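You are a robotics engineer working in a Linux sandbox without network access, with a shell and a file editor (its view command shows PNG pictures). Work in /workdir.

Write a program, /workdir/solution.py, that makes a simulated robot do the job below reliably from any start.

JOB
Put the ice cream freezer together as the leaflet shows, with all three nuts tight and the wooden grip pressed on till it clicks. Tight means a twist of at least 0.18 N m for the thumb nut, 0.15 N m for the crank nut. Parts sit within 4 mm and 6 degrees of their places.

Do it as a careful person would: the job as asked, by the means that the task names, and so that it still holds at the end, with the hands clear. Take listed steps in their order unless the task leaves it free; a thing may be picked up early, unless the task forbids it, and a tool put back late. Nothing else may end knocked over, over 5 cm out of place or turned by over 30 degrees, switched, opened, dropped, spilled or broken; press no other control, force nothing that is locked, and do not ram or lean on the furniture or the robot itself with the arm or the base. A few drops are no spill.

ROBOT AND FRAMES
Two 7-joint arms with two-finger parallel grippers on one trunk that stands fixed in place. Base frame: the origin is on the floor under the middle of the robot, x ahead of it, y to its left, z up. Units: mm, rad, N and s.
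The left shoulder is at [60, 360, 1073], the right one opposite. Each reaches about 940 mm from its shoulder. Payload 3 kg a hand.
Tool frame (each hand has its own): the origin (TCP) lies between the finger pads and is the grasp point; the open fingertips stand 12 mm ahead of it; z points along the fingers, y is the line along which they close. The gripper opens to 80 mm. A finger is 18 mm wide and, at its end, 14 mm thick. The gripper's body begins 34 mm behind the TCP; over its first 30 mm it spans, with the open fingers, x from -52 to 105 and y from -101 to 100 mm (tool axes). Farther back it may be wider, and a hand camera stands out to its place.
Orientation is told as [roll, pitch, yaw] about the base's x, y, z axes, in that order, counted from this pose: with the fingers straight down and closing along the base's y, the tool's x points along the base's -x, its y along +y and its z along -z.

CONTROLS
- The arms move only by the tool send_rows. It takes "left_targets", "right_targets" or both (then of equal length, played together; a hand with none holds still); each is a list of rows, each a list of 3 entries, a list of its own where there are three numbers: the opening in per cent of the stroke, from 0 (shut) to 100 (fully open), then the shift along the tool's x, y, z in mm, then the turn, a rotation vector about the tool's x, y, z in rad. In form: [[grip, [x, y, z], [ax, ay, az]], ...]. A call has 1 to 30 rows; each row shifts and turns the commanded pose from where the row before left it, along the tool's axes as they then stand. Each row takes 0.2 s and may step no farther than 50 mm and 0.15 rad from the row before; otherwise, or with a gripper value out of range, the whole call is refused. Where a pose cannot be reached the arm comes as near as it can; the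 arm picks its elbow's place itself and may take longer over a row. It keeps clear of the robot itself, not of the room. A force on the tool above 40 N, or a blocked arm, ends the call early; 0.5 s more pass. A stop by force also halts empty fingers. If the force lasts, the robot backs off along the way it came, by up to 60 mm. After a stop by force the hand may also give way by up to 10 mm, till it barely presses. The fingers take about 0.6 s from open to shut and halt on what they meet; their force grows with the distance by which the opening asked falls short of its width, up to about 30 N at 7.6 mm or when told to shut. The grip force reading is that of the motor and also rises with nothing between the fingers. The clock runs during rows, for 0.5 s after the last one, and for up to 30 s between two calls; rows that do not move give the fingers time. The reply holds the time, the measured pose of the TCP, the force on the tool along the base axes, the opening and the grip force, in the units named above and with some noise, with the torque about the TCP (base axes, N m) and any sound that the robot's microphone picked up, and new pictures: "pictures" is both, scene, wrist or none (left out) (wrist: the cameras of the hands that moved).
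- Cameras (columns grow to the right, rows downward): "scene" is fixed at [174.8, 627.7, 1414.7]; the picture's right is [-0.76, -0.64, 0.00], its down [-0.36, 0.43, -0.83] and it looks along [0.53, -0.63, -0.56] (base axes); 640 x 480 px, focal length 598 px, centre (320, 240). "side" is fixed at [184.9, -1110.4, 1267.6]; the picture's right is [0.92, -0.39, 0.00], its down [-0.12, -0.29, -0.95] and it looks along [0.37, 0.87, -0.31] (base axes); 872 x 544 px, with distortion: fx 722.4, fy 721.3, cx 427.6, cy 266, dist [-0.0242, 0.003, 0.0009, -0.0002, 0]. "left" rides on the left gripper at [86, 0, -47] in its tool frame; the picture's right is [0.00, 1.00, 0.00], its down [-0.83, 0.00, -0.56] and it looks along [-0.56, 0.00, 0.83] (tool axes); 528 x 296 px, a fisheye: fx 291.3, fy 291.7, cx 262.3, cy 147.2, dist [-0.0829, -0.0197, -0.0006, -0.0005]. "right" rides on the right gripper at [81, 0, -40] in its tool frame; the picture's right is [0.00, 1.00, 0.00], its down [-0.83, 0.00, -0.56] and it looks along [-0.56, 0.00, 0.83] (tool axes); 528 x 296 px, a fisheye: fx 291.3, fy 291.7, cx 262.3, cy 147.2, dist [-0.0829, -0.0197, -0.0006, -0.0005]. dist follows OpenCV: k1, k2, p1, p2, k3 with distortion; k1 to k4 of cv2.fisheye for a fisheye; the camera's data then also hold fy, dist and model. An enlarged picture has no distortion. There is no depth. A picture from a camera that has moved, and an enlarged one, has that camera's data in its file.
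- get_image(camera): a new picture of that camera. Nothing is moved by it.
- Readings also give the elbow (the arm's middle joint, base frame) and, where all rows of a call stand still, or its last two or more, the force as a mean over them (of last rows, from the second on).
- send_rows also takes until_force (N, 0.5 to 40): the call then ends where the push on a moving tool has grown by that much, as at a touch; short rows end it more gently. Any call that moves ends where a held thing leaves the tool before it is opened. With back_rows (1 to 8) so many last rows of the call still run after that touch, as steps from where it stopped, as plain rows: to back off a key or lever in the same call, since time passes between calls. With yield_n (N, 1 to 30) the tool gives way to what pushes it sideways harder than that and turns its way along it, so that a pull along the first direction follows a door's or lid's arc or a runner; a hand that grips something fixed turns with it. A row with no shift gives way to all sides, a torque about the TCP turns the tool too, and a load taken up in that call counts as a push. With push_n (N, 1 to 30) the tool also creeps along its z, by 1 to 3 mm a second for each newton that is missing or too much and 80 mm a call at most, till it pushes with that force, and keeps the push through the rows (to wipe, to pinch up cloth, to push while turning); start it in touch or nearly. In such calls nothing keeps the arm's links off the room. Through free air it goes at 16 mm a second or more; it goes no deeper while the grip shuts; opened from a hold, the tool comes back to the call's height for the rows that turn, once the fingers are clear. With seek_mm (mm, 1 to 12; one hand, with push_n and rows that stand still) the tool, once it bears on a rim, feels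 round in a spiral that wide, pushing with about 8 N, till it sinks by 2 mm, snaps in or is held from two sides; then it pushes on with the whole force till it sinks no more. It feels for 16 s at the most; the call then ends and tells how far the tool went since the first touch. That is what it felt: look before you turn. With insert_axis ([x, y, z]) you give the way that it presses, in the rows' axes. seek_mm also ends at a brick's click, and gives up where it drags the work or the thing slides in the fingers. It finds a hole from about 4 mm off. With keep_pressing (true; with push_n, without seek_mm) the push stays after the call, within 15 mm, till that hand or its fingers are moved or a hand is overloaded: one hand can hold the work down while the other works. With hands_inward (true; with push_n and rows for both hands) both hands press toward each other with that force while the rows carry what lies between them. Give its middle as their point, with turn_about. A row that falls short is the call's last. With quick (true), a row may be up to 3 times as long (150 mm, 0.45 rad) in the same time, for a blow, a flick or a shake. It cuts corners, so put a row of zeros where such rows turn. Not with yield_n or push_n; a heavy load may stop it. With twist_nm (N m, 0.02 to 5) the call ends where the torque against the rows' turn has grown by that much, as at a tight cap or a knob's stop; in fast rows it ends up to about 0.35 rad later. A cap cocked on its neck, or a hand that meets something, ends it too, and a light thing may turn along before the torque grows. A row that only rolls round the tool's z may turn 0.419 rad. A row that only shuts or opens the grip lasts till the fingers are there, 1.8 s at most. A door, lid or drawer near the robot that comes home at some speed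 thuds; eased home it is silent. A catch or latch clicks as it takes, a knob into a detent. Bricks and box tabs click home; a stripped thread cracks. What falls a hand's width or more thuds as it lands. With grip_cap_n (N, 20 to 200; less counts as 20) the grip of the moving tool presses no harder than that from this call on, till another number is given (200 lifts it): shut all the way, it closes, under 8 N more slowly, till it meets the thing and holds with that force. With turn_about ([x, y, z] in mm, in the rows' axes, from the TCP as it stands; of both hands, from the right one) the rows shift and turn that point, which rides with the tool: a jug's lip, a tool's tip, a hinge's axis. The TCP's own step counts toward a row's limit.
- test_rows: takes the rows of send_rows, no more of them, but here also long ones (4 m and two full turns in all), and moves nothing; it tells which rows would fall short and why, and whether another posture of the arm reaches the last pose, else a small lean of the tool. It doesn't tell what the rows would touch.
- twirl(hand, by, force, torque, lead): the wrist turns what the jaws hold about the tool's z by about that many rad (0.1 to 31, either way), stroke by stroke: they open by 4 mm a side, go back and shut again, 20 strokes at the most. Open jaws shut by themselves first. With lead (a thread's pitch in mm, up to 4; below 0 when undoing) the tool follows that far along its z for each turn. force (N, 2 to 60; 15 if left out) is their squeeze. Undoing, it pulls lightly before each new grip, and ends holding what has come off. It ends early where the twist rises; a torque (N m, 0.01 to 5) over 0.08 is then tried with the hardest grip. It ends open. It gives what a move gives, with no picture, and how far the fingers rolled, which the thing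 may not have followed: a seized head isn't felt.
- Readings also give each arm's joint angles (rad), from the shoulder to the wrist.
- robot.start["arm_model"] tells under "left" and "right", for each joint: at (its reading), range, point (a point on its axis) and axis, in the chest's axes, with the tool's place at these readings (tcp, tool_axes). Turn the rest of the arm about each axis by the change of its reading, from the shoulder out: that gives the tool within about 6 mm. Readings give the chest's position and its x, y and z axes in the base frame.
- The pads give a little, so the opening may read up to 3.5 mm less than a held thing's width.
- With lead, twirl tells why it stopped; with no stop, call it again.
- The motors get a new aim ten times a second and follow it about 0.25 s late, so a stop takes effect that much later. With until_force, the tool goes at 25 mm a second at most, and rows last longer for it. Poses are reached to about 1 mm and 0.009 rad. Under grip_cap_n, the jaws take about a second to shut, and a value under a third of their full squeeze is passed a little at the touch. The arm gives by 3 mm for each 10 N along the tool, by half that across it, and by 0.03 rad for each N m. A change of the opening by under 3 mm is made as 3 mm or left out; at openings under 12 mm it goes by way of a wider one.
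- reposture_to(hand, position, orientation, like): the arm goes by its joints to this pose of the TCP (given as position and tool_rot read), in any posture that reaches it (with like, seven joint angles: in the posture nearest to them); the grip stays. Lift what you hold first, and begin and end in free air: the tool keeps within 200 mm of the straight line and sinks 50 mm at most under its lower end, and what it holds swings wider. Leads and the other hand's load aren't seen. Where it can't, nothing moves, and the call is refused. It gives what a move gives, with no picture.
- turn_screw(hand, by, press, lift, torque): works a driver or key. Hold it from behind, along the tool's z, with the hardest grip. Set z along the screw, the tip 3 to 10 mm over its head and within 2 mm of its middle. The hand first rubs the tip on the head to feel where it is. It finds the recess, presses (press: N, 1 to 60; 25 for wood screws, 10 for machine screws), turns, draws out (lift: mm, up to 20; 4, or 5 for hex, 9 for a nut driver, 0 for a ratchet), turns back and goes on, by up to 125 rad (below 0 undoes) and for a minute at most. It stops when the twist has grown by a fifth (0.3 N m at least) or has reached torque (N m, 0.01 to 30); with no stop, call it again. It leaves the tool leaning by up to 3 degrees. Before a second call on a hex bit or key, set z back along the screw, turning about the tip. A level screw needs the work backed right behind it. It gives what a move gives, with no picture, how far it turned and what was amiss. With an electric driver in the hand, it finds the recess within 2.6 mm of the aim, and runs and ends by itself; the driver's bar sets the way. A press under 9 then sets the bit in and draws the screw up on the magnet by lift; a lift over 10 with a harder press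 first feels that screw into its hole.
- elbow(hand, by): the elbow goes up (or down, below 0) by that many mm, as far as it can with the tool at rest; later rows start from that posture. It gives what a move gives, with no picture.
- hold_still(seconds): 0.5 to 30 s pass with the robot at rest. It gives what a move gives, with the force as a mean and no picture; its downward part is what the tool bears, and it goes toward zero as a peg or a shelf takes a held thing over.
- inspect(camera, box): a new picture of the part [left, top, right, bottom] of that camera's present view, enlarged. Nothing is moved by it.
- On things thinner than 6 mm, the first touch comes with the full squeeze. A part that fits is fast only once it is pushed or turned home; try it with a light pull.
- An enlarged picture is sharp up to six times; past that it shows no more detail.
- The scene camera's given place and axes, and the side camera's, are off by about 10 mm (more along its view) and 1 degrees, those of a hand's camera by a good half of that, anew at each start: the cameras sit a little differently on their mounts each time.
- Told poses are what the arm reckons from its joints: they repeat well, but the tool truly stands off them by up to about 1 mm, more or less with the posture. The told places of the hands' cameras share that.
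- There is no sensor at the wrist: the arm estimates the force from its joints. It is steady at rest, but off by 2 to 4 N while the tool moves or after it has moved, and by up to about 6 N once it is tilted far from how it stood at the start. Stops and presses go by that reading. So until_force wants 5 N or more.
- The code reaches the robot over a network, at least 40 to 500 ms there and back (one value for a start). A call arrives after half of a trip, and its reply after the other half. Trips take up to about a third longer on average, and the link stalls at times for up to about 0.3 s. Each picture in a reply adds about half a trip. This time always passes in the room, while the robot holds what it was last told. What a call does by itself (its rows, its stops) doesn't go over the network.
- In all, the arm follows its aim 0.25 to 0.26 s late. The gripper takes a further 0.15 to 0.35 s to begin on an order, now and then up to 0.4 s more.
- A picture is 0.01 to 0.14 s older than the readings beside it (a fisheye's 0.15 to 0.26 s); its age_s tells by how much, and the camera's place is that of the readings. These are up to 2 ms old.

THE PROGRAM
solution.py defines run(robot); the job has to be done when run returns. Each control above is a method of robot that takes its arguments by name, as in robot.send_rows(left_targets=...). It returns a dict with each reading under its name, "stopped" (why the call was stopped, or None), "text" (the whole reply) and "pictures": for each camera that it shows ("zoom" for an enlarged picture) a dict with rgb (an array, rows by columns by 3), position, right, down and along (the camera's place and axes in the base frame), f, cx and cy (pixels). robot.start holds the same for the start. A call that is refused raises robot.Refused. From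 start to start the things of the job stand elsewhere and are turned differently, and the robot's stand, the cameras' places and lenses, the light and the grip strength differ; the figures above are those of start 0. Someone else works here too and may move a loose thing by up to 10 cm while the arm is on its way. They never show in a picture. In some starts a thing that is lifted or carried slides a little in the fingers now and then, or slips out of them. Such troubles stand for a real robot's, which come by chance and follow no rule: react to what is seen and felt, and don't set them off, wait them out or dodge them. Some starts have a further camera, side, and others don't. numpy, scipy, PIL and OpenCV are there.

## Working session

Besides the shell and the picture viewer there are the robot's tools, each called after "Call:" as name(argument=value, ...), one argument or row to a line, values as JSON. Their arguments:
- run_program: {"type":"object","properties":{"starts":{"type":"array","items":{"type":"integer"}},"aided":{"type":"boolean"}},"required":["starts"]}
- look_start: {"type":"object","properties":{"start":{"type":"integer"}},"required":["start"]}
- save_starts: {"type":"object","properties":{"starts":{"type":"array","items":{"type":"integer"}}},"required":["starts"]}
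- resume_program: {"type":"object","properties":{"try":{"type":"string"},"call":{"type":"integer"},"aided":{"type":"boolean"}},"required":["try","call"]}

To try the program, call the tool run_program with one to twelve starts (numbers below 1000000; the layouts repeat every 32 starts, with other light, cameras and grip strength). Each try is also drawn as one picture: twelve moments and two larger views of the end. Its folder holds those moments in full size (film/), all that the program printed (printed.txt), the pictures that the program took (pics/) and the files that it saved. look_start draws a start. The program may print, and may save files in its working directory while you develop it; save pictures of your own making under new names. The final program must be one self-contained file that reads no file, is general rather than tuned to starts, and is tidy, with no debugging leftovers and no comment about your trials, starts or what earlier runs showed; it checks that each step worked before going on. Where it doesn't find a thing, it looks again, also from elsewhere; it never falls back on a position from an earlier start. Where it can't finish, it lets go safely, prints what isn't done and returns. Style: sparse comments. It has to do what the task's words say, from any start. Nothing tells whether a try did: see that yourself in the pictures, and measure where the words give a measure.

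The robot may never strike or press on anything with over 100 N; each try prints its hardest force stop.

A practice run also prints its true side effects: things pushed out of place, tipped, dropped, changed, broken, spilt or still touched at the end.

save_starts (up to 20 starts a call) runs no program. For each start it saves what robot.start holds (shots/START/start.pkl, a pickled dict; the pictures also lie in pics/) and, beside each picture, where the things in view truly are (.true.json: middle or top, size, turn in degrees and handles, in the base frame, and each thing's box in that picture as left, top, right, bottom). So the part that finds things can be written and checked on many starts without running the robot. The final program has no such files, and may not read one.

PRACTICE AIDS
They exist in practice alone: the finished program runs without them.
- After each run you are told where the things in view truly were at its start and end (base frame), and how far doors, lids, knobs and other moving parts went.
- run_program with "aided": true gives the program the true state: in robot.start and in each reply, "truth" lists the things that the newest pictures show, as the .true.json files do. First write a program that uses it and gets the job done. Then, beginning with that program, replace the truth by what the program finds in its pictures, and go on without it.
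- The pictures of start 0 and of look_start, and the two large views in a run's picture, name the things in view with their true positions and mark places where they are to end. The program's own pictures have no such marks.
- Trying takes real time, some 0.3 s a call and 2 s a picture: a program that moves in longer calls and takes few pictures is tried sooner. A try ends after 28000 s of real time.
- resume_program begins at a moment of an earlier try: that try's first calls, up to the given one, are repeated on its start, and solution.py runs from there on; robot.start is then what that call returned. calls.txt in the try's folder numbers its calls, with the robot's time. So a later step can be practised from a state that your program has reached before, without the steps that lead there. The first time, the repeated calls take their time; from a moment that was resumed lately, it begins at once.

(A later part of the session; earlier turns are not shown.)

```bash
cd /workdir; cut -c1-170 runs/046_start118/log.txt | sed -n '/===== mounting the thumb nut/,/===== mounting the crank arm/p' | grep -v -E "elbow|TEXT" | head -150
```

```text
910 c364 ===== mounting the thumb nut 07:05:12 435
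920 c367 take right thumb nut [623.9 -232.9 739.9 y0.0 l0.0] tool [623.9 -232.9 754.9 y45.0 l0.0]
930 c370   fit62 thumb nut agree 0.95 shift [-0.79  0.86  1.42] turn [ 0.01 -0.   -0.  ]
932 c373   fit63 thumb nut agree 0.95 shift [-0.08 -0.11  0.22] turn [-0.    0.01  0.  ]
935 c375   feel free [623.4 -232.0 756.9 y44.8 l0.0] off [0.37 0.16 0.34] F [-0.9 -1.7 -0.2] o 40.7
937 c377   held 25.2 [ 1.  -2.2 -0.4] [0.1 0.1 0.2 y-0.3 l0.0]
939 c378    STOP stopped in row 6 (right hand): the held thing left the tool; the commanded pose is now the measured one
939 c378 !!! While mounting the thumb nut: the thumb nut slipped out of the fingers.
952 c386 search thumb nut [715.7 -267.7 740.0 y0.0 l0.0] 0.78
952 c386   tub at [681.7 39.1 741.3 y-61.5 l0.1]
980 c396   fit64 thumb nut agree 0.41 shift [-3.99 -2.26 -0.57] turn [0.   0.   7.39]
980 c396   fit65 thumb nut agree 0.49 shift [-0.06 -0.16 -0.19] turn [ 0.   -0.    7.25]
980 c396   fit66 thumb nut agree 0.60 shift [-0.27 -0.41  0.02] turn [  0.     0.   138.63]
980 c396   fit67 thumb nut agree 0.59 shift [-0.1  -0.03  0.06] turn [ 0.    0.   -0.89]
980 c396   fit68 thumb nut agree 0.52 shift [ 1.66  7.34 -0.  ] turn [ 0.   -0.   15.87]
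980 c396   fit69 thumb nut agree 0.46 shift [ 0.16 -0.03 -0.58] turn [0.   0.   1.46]
980 c396 studied thumb nut LOST
980 c396 search thumb nut LOST 0.78
994 c400 search thumb nut LOST 0.66
1004 c404 search thumb nut LOST 0.82
1012 c408 search thumb nut LOST 0
1020 c413 search thumb nut LOST 0.72
1034 c417 search thumb nut LOST 0.8
1051 c425   fit70 thumb nut agree 0.22 shift [-1.13 -6.61 -5.62] turn [ 0. -0. -0.]
1051 c425 !!! While mounting the thumb nut: the thumb nut is not where it was expected.
1065 c433 search thumb nut [722.5 -270.2 752.9 y134.2 l90.0] 0.78
1065 c433   tub at [681.7 39.3 741.1 y-61.5 l0.1]
1092 c443   fit71 thumb nut agree 0.46 shift [ 0.43 -1.52 -2.32] turn [ 0.  -0.  28.6]
1092 c443   fit72 thumb nut agree 0.44 shift [-1.16 -1.6  -0.57] turn [ 0.   -0.    3.91]
1092 c443   fit73 thumb nut agree 0.67 shift [2.16 0.36 0.43] turn [  0.    -0.   -94.22]
1092 c443   fit74 thumb nut agree 0.61 shift [-0.    0.06  0.2 ] turn [ 0.   -0.    0.71]
1092 c443   fit75 thumb nut agree 0.46 shift [ 5.78  7.64 -0.64] turn [0.   0.   2.28]
1092 c443   fit76 thumb nut agree 0.49 shift [-0.15 -1.03 -0.23] turn [0.   0.   3.65]
1092 c443 studied thumb nut LOST
1092 c443 search thumb nut LOST 0.8
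1108 c447 search thumb nut LOST 0.78
1118 c452 search thumb nut LOST 0.83
1127 c456 search thumb nut LOST 0
1134 c460 search thumb nut LOST 0.72
1148 c464 search thumb nut LOST 0.82
1166 c472   fit77 thumb nut agree 0.22 shift [-1.02 -6.19 -5.98] turn [-0.   -0.01  0.  ]
1166 c472 !!! While mounting the thumb nut: the thumb nut is not where it was expected.
1179 c480 search thumb nut [715.1 -268.2 740.0 y0.0 l0.0] 0.76
1179 c480   tub at [681.6 39.1 741.0 y-61.5 l0.1]
1207 c490   fit78 thumb nut agree 0.51 shift [-2.59 -2.08  0.73] turn [  0.     0.   -22.57]
1207 c490   fit79 thumb nut agree 0.52 shift [-0.73  0.09  0.06] turn [ 0.    0.   12.01]
1207 c490   fit80 thumb nut agree 0.59 shift [0.27 0.17 0.38] turn [ -0.    -0.   135.78]
1207 c490   fit81 thumb nut agree 0.65 shift [ 0.04 -0.1   0.12] turn [ 0.    0.   -0.02]
1207 c490   fit82 thumb nut agree 0.51 shift [-0.46  2.33  0.79] turn [ -0.    -0.   -16.85]
1207 c490   fit83 thumb nut agree 0.54 shift [-0.18  0.89 -1.05] turn [ 0.    0.   -1.88]
1207 c490 studied thumb nut [721.3 -278.5 753.0 y135.8 l90.0]
1214 c493 take right thumb nut [720.7 -280.5 753.0 y133.9 l90.0] tool [715.2 -274.7 761.0 y43.9 l0.0]
1224 c496   fit84 thumb nut agree 0.64 shift [-0.8   1.18  3.04] turn [0.   0.   1.99]
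1226 c499   fit85 thumb nut agree 0.48 shift [ 0.9   0.08 -1.35] turn [-0.   -0.   -1.33]
1234 c505   fit86 thumb nut agree 0.18 shift [-9.13 -9.61 -8.27] turn [-0.01  0.02  0.  ]
1234 c505 !!! While mounting the thumb nut: the thumb nut is not where it was expected.
1248 c513 search thumb nut [715.5 -268.2 740.0 y0.0 l0.0] 0.76
1248 c513   tub at [681.7 39.2 741.1 y-61.5 l0.1]
1275 c523   fit87 thumb nut agree 0.46 shift [-2.64 -2.2   0.66] turn [  0.     0.   -29.02]
1275 c523   fit88 thumb nut agree 0.39 shift [-0.71  0.04 -0.05] turn [ 0.    0.   10.12]
1275 c523   fit89 thumb nut agree 0.58 shift [-1.04  1.86 -0.16] turn [ -0.    -0.   -89.39]
1275 c523   fit90 thumb nut agree 0.63 shift [0.21 0.55 0.29] turn [ 0.   -0.   -0.62]
1275 c523   fit91 thumb nut agree 0.60 shift [2.8  9.09 1.32] turn [-0.    0.   -9.49]
1275 c523   fit92 thumb nut agree 0.54 shift [ 0.21 -1.3  -0.23] turn [-0.    0.    0.38]
1275 c523 studied thumb nut [712.9 -259.2 753.2 y-90.0 l90.0]
1284 c526 make room thumb nut
1284 c526 take right crank arm [685.7 -197.4 739.8 y-52.3 l0.0] tool [701.6 -217.9 754.3 y127.7 l0.0]
1296 c530   fit93 crank arm agree 0.98 shift [-0.47  0.67  1.82] turn [ 0.02 -0.   -0.32]
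1299 c533   fit94 crank arm agree 0.98 shift [0.1  0.07 0.08] turn [ 0.02 -0.01  0.02]
1306 c538   feel free [701.3 -217.4 756.4 y127.5 l0.3] off [ 0.01 -0.24  0.2 ] F [ 0.6 -1.9  0.5] o 31.0
1308 c540   held 15.5 [ 0.9 -3.3  1.5] [-0.4 -0.2 -0.5 y0.3 l0.2]
1313 c542   feel TOUCH [629.1 -445.9 756.8 y157.7 l0.5] off [-0.13 -0.31  7.7 ] F [ 1.4 -0.8  0.1] o 15.1
1315 c544 set down [604.8 -435.6 740.0 y-22.3 l0.0]
1326 c548 take right thumb nut [709.4 -269.4 753.2 y-88.0 l90.0] tool [709.5 -272.1 759.1 y92.0 l7.5]
1341 c551   fit95 thumb nut agree 0.59 shift [-0.27  2.48 -0.26] turn [-0.   -0.   -0.31]
1344 c554   fit96 thumb nut agree 0.45 shift [-0.01 -0.16  0.76] turn [ 0.    0.   -0.23]
1351 c560   fit97 thumb nut agree 0.24 shift [ -9.84 -10.03  -7.33] turn [-0.    0.01  0.  ]
1351 c560 !!! While mounting the thumb nut: the thumb nut is not where it was expected.
1366 c568 search thumb nut [711.9 -274.3 740.0 y-0.0 l0.0] 0.78
1366 c568   tub at [681.7 39.2 741.1 y-61.5 l0.1]
1393 c578   fit98 thumb nut agree 0.51 shift [-2.2  -0.68 -0.21] turn [ 0.    0.   -0.01]
1393 c578   fit99 thumb nut agree 0.47 shift [ 0.17  0.06 -0.8 ] turn [-0.    0.   -3.09]
1393 c578   fit100 thumb nut agree 0.93 shift [-3.71 -3.92  1.45] turn [   0.     -0.   -124.01]
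1393 c578   fit101 thumb nut agree 0.93 shift [0.01 0.   1.47] turn [ 0.   -0.    0.11]
1393 c578   fit102 thumb nut agree 0.47 shift [-1.79  2.31  0.59] turn [-0.   -0.   -2.88]
1393 c578   fit103 thumb nut agree 0.59 shift [ 1.15 -0.47 -0.1 ] turn [ 0.   -0.   -9.28]
1393 c578 studied thumb nut [715.7 -269.1 754.4 y-123.9 l90.0]
1400 c581 take right thumb nut [715.6 -269.9 754.4 y-124.0 l90.0] tool [707.3 -282.1 759.9 y55.9 l22.5]
1410 c584   fit104 thumb nut agree 0.91 shift [-0.04  0.85 -0.43] turn [ 0.   -0.   -0.18]
1413 c587   fit105 thumb nut agree 0.91 shift [-0.07 -0.13  0.12] turn [ 0.   -0.    0.09]
1417 c590   feel free [706.7 -280.9 759.5 y55.7 l22.2] off [-0.49  0.49 -0.1 ] F [-0.2 -0.6  1.6] o 41.8
1421 c594   held 24.5 [ 0.2 -1.6 -1.5] [-0.1 -0.1 0.5 y-0.2 l0.2]
1433 c597   feel TOUCH [695.2 -270.6 758.5 y176.1 l52.2] off [-0.66 -0.9   7.24] F [-0.2 -1.7  1.1] o 24.5
1435 c599 set down [697.4 -269.8 742.1 y-4.1 l15.0]
1449 c603 search thumb nut [695.7 -273.5 740.0 y0.0 l0.0] 1.0
1465 c609   fit106 thumb nut agree 0.97 shift [-0.46  0.85  1.38] turn [-0.   -0.    9.41]
1465 c609   fit107 thumb nut agree 0.97 shift [0.03 0.01 1.28] turn [  0.    -0.   -27.06]
1465 c609   fit108 thumb nut agree 0.61 shift [-1.28  0.43 -1.25] turn [ 0.   -0.   37.72]
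1465 c609   fit109 thumb nut agree 0.65 shift [ 0.17  0.06 -1.2 ] turn [-0.    0.   -0.67]
1465 c609   fit110 thumb nut agree 0.31 shift [ 3.86 -0.7   1.13] turn [ 0.    0.   -5.31]
1465 c609   fit111 thumb nut agree 0.31 shift [ 0.19 -0.79  0.07] turn [  0.     0.   -10.15]
1465 c609 studied thumb nut [695.3 -272.6 741.3 y-17.7 l0.0]
1465 c609 take right thumb nut [695.3 -272.6 741.3 y-17.7 l0.0] tool [695.3 -272.6 756.3 y57.3 l0.0]
1477 c612   fit112 thumb nut agree 0.99 shift [ 0.04  0.32 -0.18] turn [ 0.01 -0.   -0.  ]
1480 c615   fit113 thumb nut agree 0.97 shift [-0.08 -0.23  0.5 ] turn [-0.01  0.01  0.  ]
1485 c620   feel free [695.6 -273.0 757.3 y57.2 l0.2] off [ 0.34 -0.44  0.7 ] F [-0.8  2.   0.8] o 41.0
1487 c622   held 24.8 [ 0.3 -1.7  0.2] [0.0 0.2 0.3 y0.2 l0.2]
1489 c623    STOP stopped in row 6 (right hand): the held thing left the tool; the commanded pose is now the measured one
1489 c623 !!! While mounting the thumb nut: the thumb nut slipped out of the fingers.
1502 c632 search thumb nut [644.4 -228.2 740.0 y0.0 l0.0] 0.77
1502 c632   tub at [681.8 39.2 741.1 y-61.5 l0.1]
1530 c642   fit114 thumb nut agree 0.76 shift [ 0.06  1.27 -3.53] turn [ 0.   -0.   10.64]
1530 c642   fit115 thumb nut agree 0.71 shift [-0.27  0.45 -2.32] turn [ 0.   -0.   12.02]
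1530 c642   fit116 thumb nut agree 0.68 shift [-1.63  1.62 -1.92] turn [  0.     0.   114.27]
1530 c642   fit117 thumb nut agree 0.67 shift [-1.34  1.02 -0.7 ] turn [ 0.    0.   -0.78]
1530 c642   fit118 thumb nut agree 0.91 shift [0.03 1.2  1.09] turn [  0.     0.   -43.06]
1530 c642   fit119 thumb nut agree 0.84 shift [-0.03 -0.04  1.14] turn [ 0.    0.   -9.86]
1530 c642 studied thumb nut [641.5 -239.7 757.1 y-8.1 l180.0]
1538 c645 take right thumb nut [643.3 -241.2 757.1 y-9.0 l180.0] tool [644.1 -243.3 759.2 y112.1 l22.5]
1563 c649   fit120 thumb nut agree 0.94 shift [-2.42  1.3  -0.31] turn [-0.03 -0.    0.  ]
1566 c652   fit121 thumb nut agree 0.93 shift [ 0.21 -0.26  0.22] turn [-0.06  0.01 -0.  ]
1569 c655   feel free [641.9 -241.8 758.8 y111.9 l22.5] off [-0.04  0.43 -0.3 ] F [0.2 1.2 0.8] o 41.0
1573 c659   held 24.5 [ 1.7 -1.8 -0.2] [-0.1 -0.0 -0.7 y-0.1 l0.3]
1579 c661   feel TOUCH [647.0 -233.0 759.5 y141.9 l52.8] off [0.19 0.62 6.7 ] F [ 0.9 -0.9  1.5] o 24.5
1582 c663 set down [647.4 -234.1 756.3 y-52.9 l105.0]
1594 c667 search thumb nut [657.2 -238.2 740.0 y0.0 l0.0] 0.86
1610 c673   fit122 thumb nut agree 0.48 shift [-0.44 -1.06 -0.48] turn [ 0.    0.   13.06]
1610 c673   fit123 thumb nut agree 0.65 shift [-3.29  0.97 -0.13] turn [ 0.   -0.   -4.21]
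1610 c673   fit124 thumb nut agree 0.95 shift [-4.59  0.36  1.39] turn [ -0.    -0.   -38.46]
1610 c673   fit125 thumb nut agree 0.96 shift [0.   0.   1.39] turn [-0. -0. -0.]
1610 c673   fit126 thumb nut agree 0.41 shift [ 1.72 -2.07  0.02] turn [-0.   0.   7.8]
1610 c673   fit127 thumb nut agree 0.41 shift [-0.57  0.13 -0.33] turn [ 0.    0.   -1.46]
1610 c673 studied thumb nut [644.8 -231.6 754.3 y-38.5 l90.0]
1618 c676 take right thumb nut [644.6 -232.2 754.3 y-37.4 l90.0] tool [656.3 -241.2 759.8 y142.6 l22.5]
1631 c680   fit128 thumb nut agree 0.92 shift [-0.07 -0.32 -0.09] turn [ 0.01  0.01 -1.  ]
1633 c683   fit129 thumb nut agree 0.91 shift [0.08 0.07 0.03] turn [ 0.    0.   -0.21]
1639 c688   feel free [655.7 -241.1 759.2 y141.5 l22.3] off [-0.57  0.39 -0.57] F [-1.8  2.7  2. ] o 41.0
1643 c692   held 24.5 [ 1.4 -2.4 -0.2] [0.1 0.0 0.1 y-0.1 l0.1]
1648 c694   feel TOUCH [652.1 -237.3 758.9 y142.4 l52.9] off [0.49 0.11 7.19] F [-1.8  1.1  2.4] o 24.5
1650 c696 set down [652.9 -238.4 742.1 y-37.4 l15.0]
1662 c700 search thumb nut [653.1 -239.8 740.0 y-0.0 l0.0] 0.97
1680 c706   fit130 thumb nut agree 0.95 shift [-0.21  0.59  1.34] turn [ 0.   -0.   -2.44]
1680 c706   fit131 thumb nut agree 0.97 shift [-0.01 -0.01  1.34] turn [ 0.   -0.   -4.96]
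1680 c706   fit132 thumb nut agree 0.66 shift [-1.38  0.31 -0.95] turn [ 0.  -0.  12.6]
1680 c706   fit133 thumb nut agree 0.64 shift [ 0.29  0.11 -1.26] turn [ 0.   -0.    1.28]
1680 c706   fit134 thumb nut agree 0.34 shift [ 4.   -0.9   1.16] turn [0.   0.   8.83]
1680 c706   fit135 thumb nut agree 0.32 shift [ 0.21 -0.83  0.25] turn [ 0.    0.   32.58]
1680 c706 studied thumb nut [652.9 -239.2 741.3 y-7.4 l0.0]
1680 c706 take right thumb nut [652.9 -239.2 741.3 y-7.4 l0.0] tool [652.9 -239.2 756.3 y52.6 l0.0]
1693 c709   fit136 thumb nut agree 0.95 shift [-0.33 -0.04  0.14] turn [ 0.01 -0.    0.  ]
```

```bash
cd /workdir/runs; for s in 126 112; do echo == $s; grep -v -E "^[0-9]+ [0-9.]+ s (inspect|send_rows|hold_still|twirl|elbow)$" 046_start$s/calls.txt | head; grep -E "TEXT" 046_start$s/log.txt | cut -c1-250 | grep -v "out of reach"; done; for s in 046_*; do echo $s; grep -E "tightened|bears|pressed" $s/log.txt | cut -c1-120; done
```

```text
== 126
977 c412    TEXT ['fingers rolled: 0.803', 'strokes: 1']
1006 c418    TEXT ['fingers rolled: 0.035', 'strokes: 2', 'stopped: the twist at the wrist rose to the torque asked for']
1254 c512    TEXT ['fingers rolled: 0.803', 'strokes: 1']
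1282 c518    TEXT ['fingers rolled: 0.035', 'strokes: 2', 'stopped: the twist at the wrist rose to the torque asked for']
1623 c660    TEXT ['fingers rolled: 0.803', 'strokes: 1']
1636 c664    TEXT ['fingers rolled: 0.803', 'strokes: 1']
1676 c672    TEXT ['fingers rolled: 0.192', 'strokes: 2', 'stopped: the twist at the wrist rose to the torque asked for']
== 112
711 c363    TEXT ['fingers rolled: 0.803', 'strokes: 1']
752 c371    TEXT ['fingers rolled: 0.035', 'strokes: 2', 'stopped: the twist at the wrist rose to the torque asked for']
1000 c469    TEXT ['fingers rolled: 0.349', 'strokes: 2', 'stopped: the twist at the wrist rose to the torque asked for']
1293 c611    TEXT ['fingers rolled: 0.803', 'strokes: 1']
1320 c619    TEXT ['fingers rolled: 0.803', 'strokes: 1']
1342 c623    TEXT ['fingers rolled: 0.279', 'strokes: 2', 'stopped: the twist at the wrist rose to the torque asked for']
046_start102
672 c328   bears 0.19 False [695.3 -119.1 903.5 y115.3 l0.3]
695 c332   bears 0.19 True [695.2 -119.1 903.8 y155.0 l0.3]
749 c349   tightened .SS elbows 429.0 401.0
910 c419   bears 0.19 False [666.2 81.3 902.5 y-65.3 l0.6]
959 c429   bears 0.19 True [666.2 82.5 901.8 y-21.6 l0.3]
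1021 c448   tightened ..S...S elbows 429.0 451.0
1253 c562   bears 0.16 False [678.5 -18.9 950.4 y-143.4 l0.5]
1292 c574   bears 0.16 False [679.0 -18.9 951.2 y-143.0 l0.6]
1313 c580   bears 0.16 False [678.7 -18.9 950.6 y-143.2 l0.6]
1336 c584   bears 0.16 False [679.4 -19.5 950.6 y-112.8 l0.3]
1355 c588   bears 0.16 True [679.2 -20.2 951.0 y-107.4 l0.4]
1405 c606   tightened S....S.SSS elbows 429.0 483.0
1495 c667   pressed snap
046_start103
716 c341   bears 0.19 True [675.6 -79.2 903.1 y162.8 l0.3]
770 c358   tightened ..S elbows 379.0 395.0
944 c440   bears 0.19 False [640.6 120.2 901.1 y-62.8 l0.4]
966 c446   bears 0.19 False [640.1 120.0 902.2 y-62.7 l0.6]
986 c450   bears 0.19 True [640.3 120.6 902.8 y-20.6 l0.3]
1041 c469   tightened ..S.SS elbows 379.0 451.9
1302 c600   bears 0.16 False [656.4 17.1 949.9 y-140.0 l0.4]
1348 c612   bears 0.16 True [657.0 17.6 951.5 y-107.5 l0.1]
1397 c630   tightened ...S....S elbows 379.0 564.0
1492 c697   pressed snap
046_start105
046_start108
631 c332   bears 0.19 False [700.5 -103.6 902.6 y113.1 l0.2]
647 c336   bears 0.19 False [700.5 -103.9 902.8 y113.5 l0.4]
667 c340   bears 0.19 True [701.7 -104.0 902.3 y157.7 l0.3]
719 c357   tightened SSS elbows 414.0 434.1
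894 c436   bears 0.19 False [678.7 100.3 902.4 y-65.6 l0.3]
917 c440   bears 0.19 True [678.9 100.6 902.2 y-24.2 l0.0]
970 c458   tightened .SS elbows 414.0 434.1
1207 c581   bears 0.16 False [691.8 0.1 950.5 y-143.2 l0.3]
1227 c587   bears 0.16 False [691.9 -0.5 950.7 y-143.0 l0.3]
1239 c591   bears 0.16 False [692.1 -0.2 950.7 y-143.1 l0.2]
1254 c595   bears 0.16 False [691.8 -0.6 950.8 y-143.3 l0.5]
1274 c599   bears 0.16 True [691.7 -2.0 950.4 y-108.5 l0.8]
1322 c617   tightened S.SSSS elbows 414.0 504.8
1411 c682   pressed snap
046_start112
711 c363   bears 0.19 False [714.8 -100.7 903.5 y121.6 l0.1]
752 c371   bears 0.19 True [715.3 -101.3 902.6 y159.6 l0.2]
805 c388   tightened S..S elbows 392.1 419.9
1000 c469   bears 0.19 True [664.3 97.8 902.8 y-34.7 l0.0]
1054 c487   tightened ..S elbows 392.1 419.9
1293 c611   bears 0.16 False [689.0 -1.3 951.3 y-137.6 l0.2]
1320 c619   bears 0.16 False [688.0 -1.7 950.9 y-137.6 l0.3]
1342 c623   bears 0.16 True [688.5 -2.6 951.2 y-108.7 l0.3]
1391 c641   tightened S..SS elbows 392.1 507.1
1480 c706   pressed snap
046_start116
924 c451   bears 0.19 True [686.1 -48.9 902.8 y158.5 l0.0]
977 c468   tightened ..S elbows 377.0 449.0
1156 c553   bears 0.19 False [636.4 149.2 903.8 y-59.0 l0.2]
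1182 c559   bears 0.19 True [636.4 149.3 903.2 y-19.6 l0.1]
1236 c577   tightened S.S elbows 377.0 449.0
1553 c731   bears 0.16 False [660.7 49.0 951.9 y-134.4 l0.2]
1572 c737   bears 0.16 False [660.1 48.3 951.6 y-135.4 l0.2]
1588 c741   bears 0.16 False [660.8 48.1 952.7 y-135.5 l0.4]
1617 c745   bears 0.16 True [661.1 47.4 951.2 y-118.3 l0.5]
1668 c763   tightened S.SSS elbows 430.0 449.0
1760 c830   pressed snap
046_start118
1869 c781   bears 0.19 True [728.5 -51.8 904.3 y168.6 l0.2]
1922 c798   tightened ...S elbows 430.0 517.9
2297 c967   bears 0.19 False [631.6 128.6 903.2 y-44.6 l0.2]
2338 c975   bears 0.19 True [631.3 128.1 904.2 y-2.3 l0.1]
2393 c994   tightened .S..S elbows 430.0 517.9
2778 c1179   bears 0.16 False [679.8 37.9 951.9 y-122.6 l0.2]
2828 c1191   bears 0.16 True [680.3 37.9 950.7 y-87.4 l0.1]
2876 c1209   tightened S....S elbows 430.0 517.9
2968 c1276   pressed snap
046_start121
874 c437   bears 0.19 True [686.7 -68.0 903.4 y168.2 l0.0]
926 c454   tightened ...S elbows 435.0 382.1
1096 c534   bears 0.19 False [634.1 128.6 902.3 y-58.0 l0.2]
1126 c540   bears 0.19 True [634.2 128.7 902.5 y-16.1 l0.2]
1183 c558   tightened S.S elbows 435.0 382.1
1538 c717   bears 0.16 True [659.1 29.8 951.1 y-120.2 l0.4]
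1587 c735   tightened ....S elbows 435.0 560.9
1674 c799   pressed snap
046_start122
674 c337   bears 0.19 False [712.2 -69.8 902.9 y125.3 l0.4]
696 c343   bears 0.19 False [712.2 -70.3 902.7 y125.1 l0.3]
722 c347   bears 0.19 True [712.3 -70.8 903.2 y146.3 l0.0]
777 c364   tightened S.SS elbows 425.0 445.1
988 c446   bears 0.19 False [649.4 125.5 903.6 y-53.2 l0.2]
1008 c450   bears 0.19 False [649.5 125.5 903.2 y-53.4 l0.2]
1026 c454   bears 0.19 True [649.6 125.3 903.4 y-11.4 l0.3]
1086 c472   tightened ...SSS elbows 425.0 445.1
1466 c633   bears 0.16 False [682.0 29.2 951.7 y-131.3 l0.4]
1487 c639   bears 0.16 False [681.8 29.1 951.4 y-132.0 l0.3]
1500 c643   bears 0.16 False [681.5 29.5 952.2 y-132.2 l0.3]
1524 c647   bears 0.16 True [682.3 28.5 951.5 y-99.0 l0.2]
1578 c666   tightened S.SSS elbows 425.0 543.2
1674 c729   pressed snap
046_start125
761 c394   bears 0.19 False [705.3 -67.1 902.4 y122.1 l0.5]
791 c400   bears 0.19 True [705.5 -67.4 902.3 y160.6 l0.3]
844 c417   tightened .S.S elbows 409.0 421.2
1006 c493   bears 0.19 False [653.9 129.7 902.7 y-58.5 l0.2]
1046 c501   bears 0.19 True [654.0 129.2 901.8 y-15.4 l0.2]
1106 c520   tightened ..S..S elbows 409.0 433.9
1362 c653   bears 0.16 False [680.3 29.1 951.0 y-135.2 l0.3]
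1407 c663   bears 0.16 True [680.4 29.0 951.9 y-112.7 l0.6]
1456 c681   tightened ..S...S elbows 409.0 514.1
1546 c746   pressed snap
046_start126
977 c412   bears 0.19 False [675.3 -62.0 902.8 y114.7 l0.1]
1006 c418   bears 0.19 True [675.4 -61.8 903.4 y148.7 l0.2]
1065 c435   tightened .S.S elbows 419.1 391.3
1254 c512   bears 0.19 False [645.7 140.8 903.6 y-64.9 l0.2]
1282 c518   bears 0.19 True [645.4 140.1 902.7 y-23.0 l0.2]
1347 c537   tightened S.S elbows 419.1 486.9
1623 c660   bears 0.16 False [659.8 40.3 951.7 y-141.8 l0.2]
1636 c664   bears 0.16 False [659.7 40.1 951.1 y-142.3 l0.0]
1676 c672   bears 0.16 True [659.6 39.9 951.4 y-123.1 l0.3]
1730 c689   tightened SS..S elbows 419.1 564.0
1836 c751   pressed snap
046_start127
704 c347   bears 0.19 False [738.4 -64.0 902.8 y135.2 l0.0]
727 c351   bears 0.19 True [738.3 -63.5 903.1 y164.4 l0.1]
783 c368   tightened ..SS elbows 371.2 370.1
1008 c462   bears 0.19 True [640.2 118.7 903.3 y0.4 l0.2]
1062 c480   tightened ..S elbows 371.2 370.1
1307 c608   bears 0.16 False [688.4 29.8 950.8 y-121.6 l0.2]
1350 c618   bears 0.16 True [688.7 30.2 951.3 y-92.4 l0.3]
1399 c636   tightened S...S elbows 371.2 468.1
1492 c701   pressed snap
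```

```bash
cd /workdir/runs/046_start118; python3 -c "
import cv2,numpy as np
cv2.imwrite('/workdir/dev/m.jpg',np.vstack([cv2.imread('fit%03d.jpg'%k) for k in (67,85,96)]))"
```

```text
(no output)
```

View /workdir/dev/m.jpg

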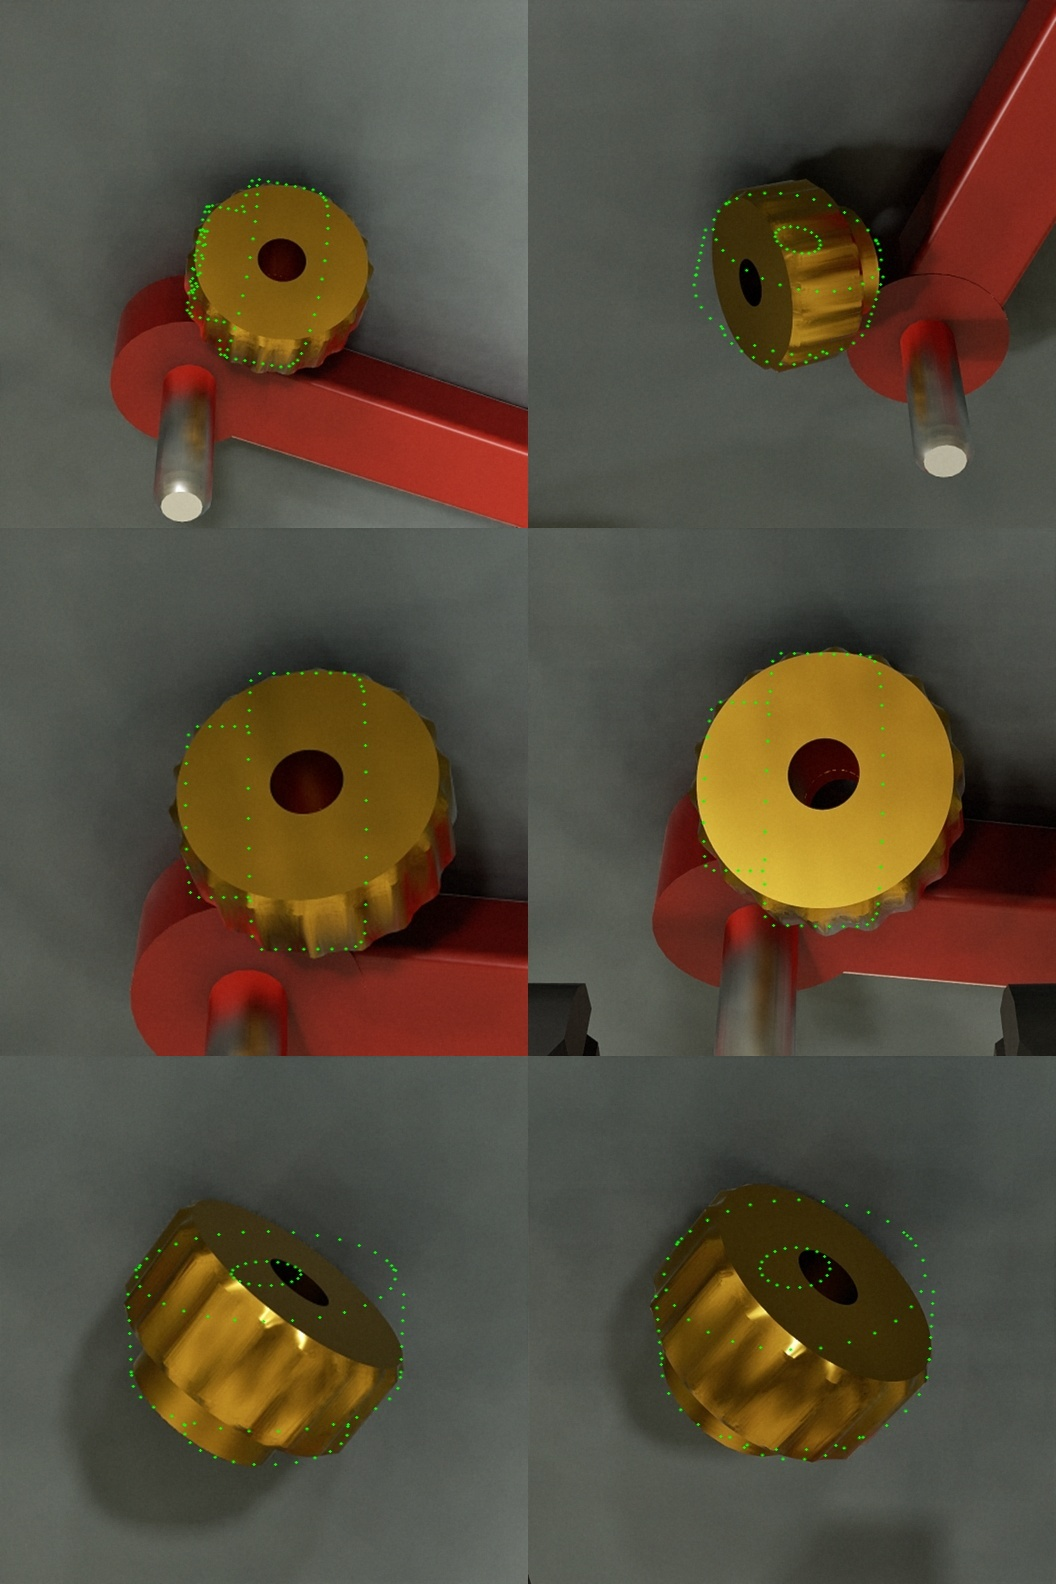

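```bash
cd /workdir/runs; for s in 112 126; do echo == $s; grep -E "feel TOUCH|=====" 046_start$s/log.txt | cut -c1-170; done; ls 046_start112 | grep -v fit; ls 046_start112/film; head -3 046_start112/calls.txt; grep -c . 046_start112/calls.txt;  awk '{print NF}' 046_start112/calls.txt | sort | uniq -c
```

```text
== 112
0 c0 ===== finding the parts 06:36:47 1
60 c29 ===== drawing the tub within reach 06:41:39 54
127 c49   feel TOUCH [655.1 209.2 891.6 y-62.7 l0.3] off [ 0.13 -0.85  5.43] F [0.6 0.9 0.4] o 11.2
164 c68   feel TOUCH [610.7 -240.3 756.1 y149.6 l0.3] off [ 0.46 -0.16  6.84] F [-0.3 -0.5  0.4] o 25.1
220 c95 ===== mounting the can 06:44:52 74
359 c159 ===== mounting the dasher 06:48:42 118
417 c198 ===== mounting the lid 06:50:10 126
481 c239 ===== mounting the bridge 06:52:23 143
536 c277   feel TOUCH [697.2 -29.7 908.3 y103.9 l0.1] off [-0.2   0.34  3.81] F [ 1.2 -0.8  3.8] o 23.8
544 c285 ===== mounting the thumb nut 06:54:02 152
594 c318   feel TOUCH [714.7 -99.1 903.5 y89.7 l0.6] off [-0.13  0.05  3.73] F [ 0.5 -0.3  1.8] o 24.8
601 c326 ===== tightening the thumb nut 06:55:25 161
805 c388 ===== mounting the thumb nut 07:01:49 163
849 c418   feel TOUCH [664.7 96.9 903.0 y-75.8 l0.3] off [-0.02  0.3   4.69] F [1.1 0.6 1.6] o 24.8
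856 c426 ===== tightening the thumb nut 07:02:54 169
1054 c487 ===== mounting the crank arm 07:09:10 171
1098 c520   feel TOUCH [669.6 -18.5 933.2 y43.9 l0.0] off [0.16 1.05 3.39] F [-0.8  0.3  0.1] o 15.5
1105 c528 ===== mounting the crank nut 07:10:18 181
1152 c557   feel TOUCH [689.5 -0.9 952.0 y43.6 l0.8] off [0.18 0.24 3.78] F [0.6 1.7 0.5] o 29.0
1160 c565 ===== tightening the crank nut 07:11:26 187
1399 c647 ===== mounting the wooden grip 07:18:32 203
1450 c680   feel TOUCH [630.1 -55.0 960.2 y71.4 l0.3] off [ 0.19 -0.23  4.4 ] F [ 0.2  0.  -1.5] o 26.1
1457 c688 ===== pressing the wooden grip on 07:19:41 209
1467 c697   feel TOUCH [630.4 -55.6 987.7 y42.3 l0.1] off [ 0.34 -0.26 11.55] F [-1.  -0.5  0.7] o 0.0
1480 c706 ===== setting the crank as shown 07:20:17 209
== 126
0 c0 ===== finding the parts 06:36:20 1
71 c29 ===== drawing the tub within reach 06:41:26 54
142 c48   feel TOUCH [609.0 -256.2 755.8 y60.1 l0.4] off [-0.72 -0.71  6.54] F [2.1 1.  1.6] o 24.9
208 c80 ===== mounting the can 06:44:02 69
269 c113   feel TOUCH [621.0 35.4 867.0 y-83.4 l0.2] off [-0.12  0.25  3.3 ] F [-0.1 -0.8  1.5] o 3.6
279 c121 ===== mounting the dasher 06:45:38 78
341 c152   feel TOUCH [659.6 40.9 915.6 y-82.6 l0.3] off [ 0.08 -0.82  3.75] F [0.4 0.3 1.2] o 11.5
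352 c160 ===== mounting the lid 06:47:20 86
434 c203 ===== mounting the bridge 06:50:00 103
510 c246 ===== mounting the thumb nut 06:52:05 112
716 c315   feel TOUCH [595.5 -150.1 755.9 y-146.1 l0.2] off [0.69 0.03 6.82] F [-0.9  0.9  0.1] o 25.2
843 c371   feel TOUCH [675.6 -60.6 904.1 y-51.6 l0.4] off [ 0.31 -0.29  3.5 ] F [-1.5  0.1  2. ] o 25.1
853 c379 ===== tightening the thumb nut 06:59:44 184
1065 c435 ===== mounting the thumb nut 07:06:26 185
1121 c469   feel TOUCH [646.1 139.2 903.0 y52.9 l0.3] off [-0.04 -0.02  3.89] F [0.5 1.3 1.4] o 25.1
1131 c477 ===== tightening the thumb nut 07:07:41 192
1347 c537 ===== mounting the crank arm 07:14:28 194
1406 c573 ===== mounting the crank nut 07:15:39 204
1465 c605   feel TOUCH [659.7 39.4 950.8 y66.7 l0.9] off [-0.61  0.53  4.  ] F [0.6 0.1 1.2] o 29.3
1474 c613 ===== tightening the crank nut 07:16:54 210
1739 c695 ===== mounting the wooden grip 07:25:17 223
1794 c722   feel TOUCH [596.9 -10.3 959.9 y67.1 l0.9] off [0.37 0.23 4.18] F [-1.5 -0.1  1.8] o 26.0
1804 c730 ===== pressing the wooden grip on 07:26:31 230
1820 c742   feel TOUCH [596.7 -10.2 987.2 y38.1 l0.3] off [-0.02  0.4  11.87] F [ 1.1  0.1 -0.1] o 0.0
1836 c751 ===== setting the crank as shown 07:27:15 230
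calls.txt
film
film.png
log.txt
pics
printed.txt
solution.py
state0.pkl
state159.pkl
state198.pkl
state239.pkl
state285.pkl
state29.pkl
state326.pkl
state388.pkl
state426.pkl
state487.pkl
state528.pkl
state565.pkl
state647.pkl
state688.pkl
state706.pkl
state95.pkl
00_0s.png
01_50s.png
02_124s.png
03_166s.png
04_248s.png
05_356s.png
06_490s.png
07_686s.png
08_951s.png
09_1116s.png
10_1310s.png
11_1502s.png
1 0.1 s inspect
2 0.3 s inspect
3 1.6 s send_rows
717
    717 4
```

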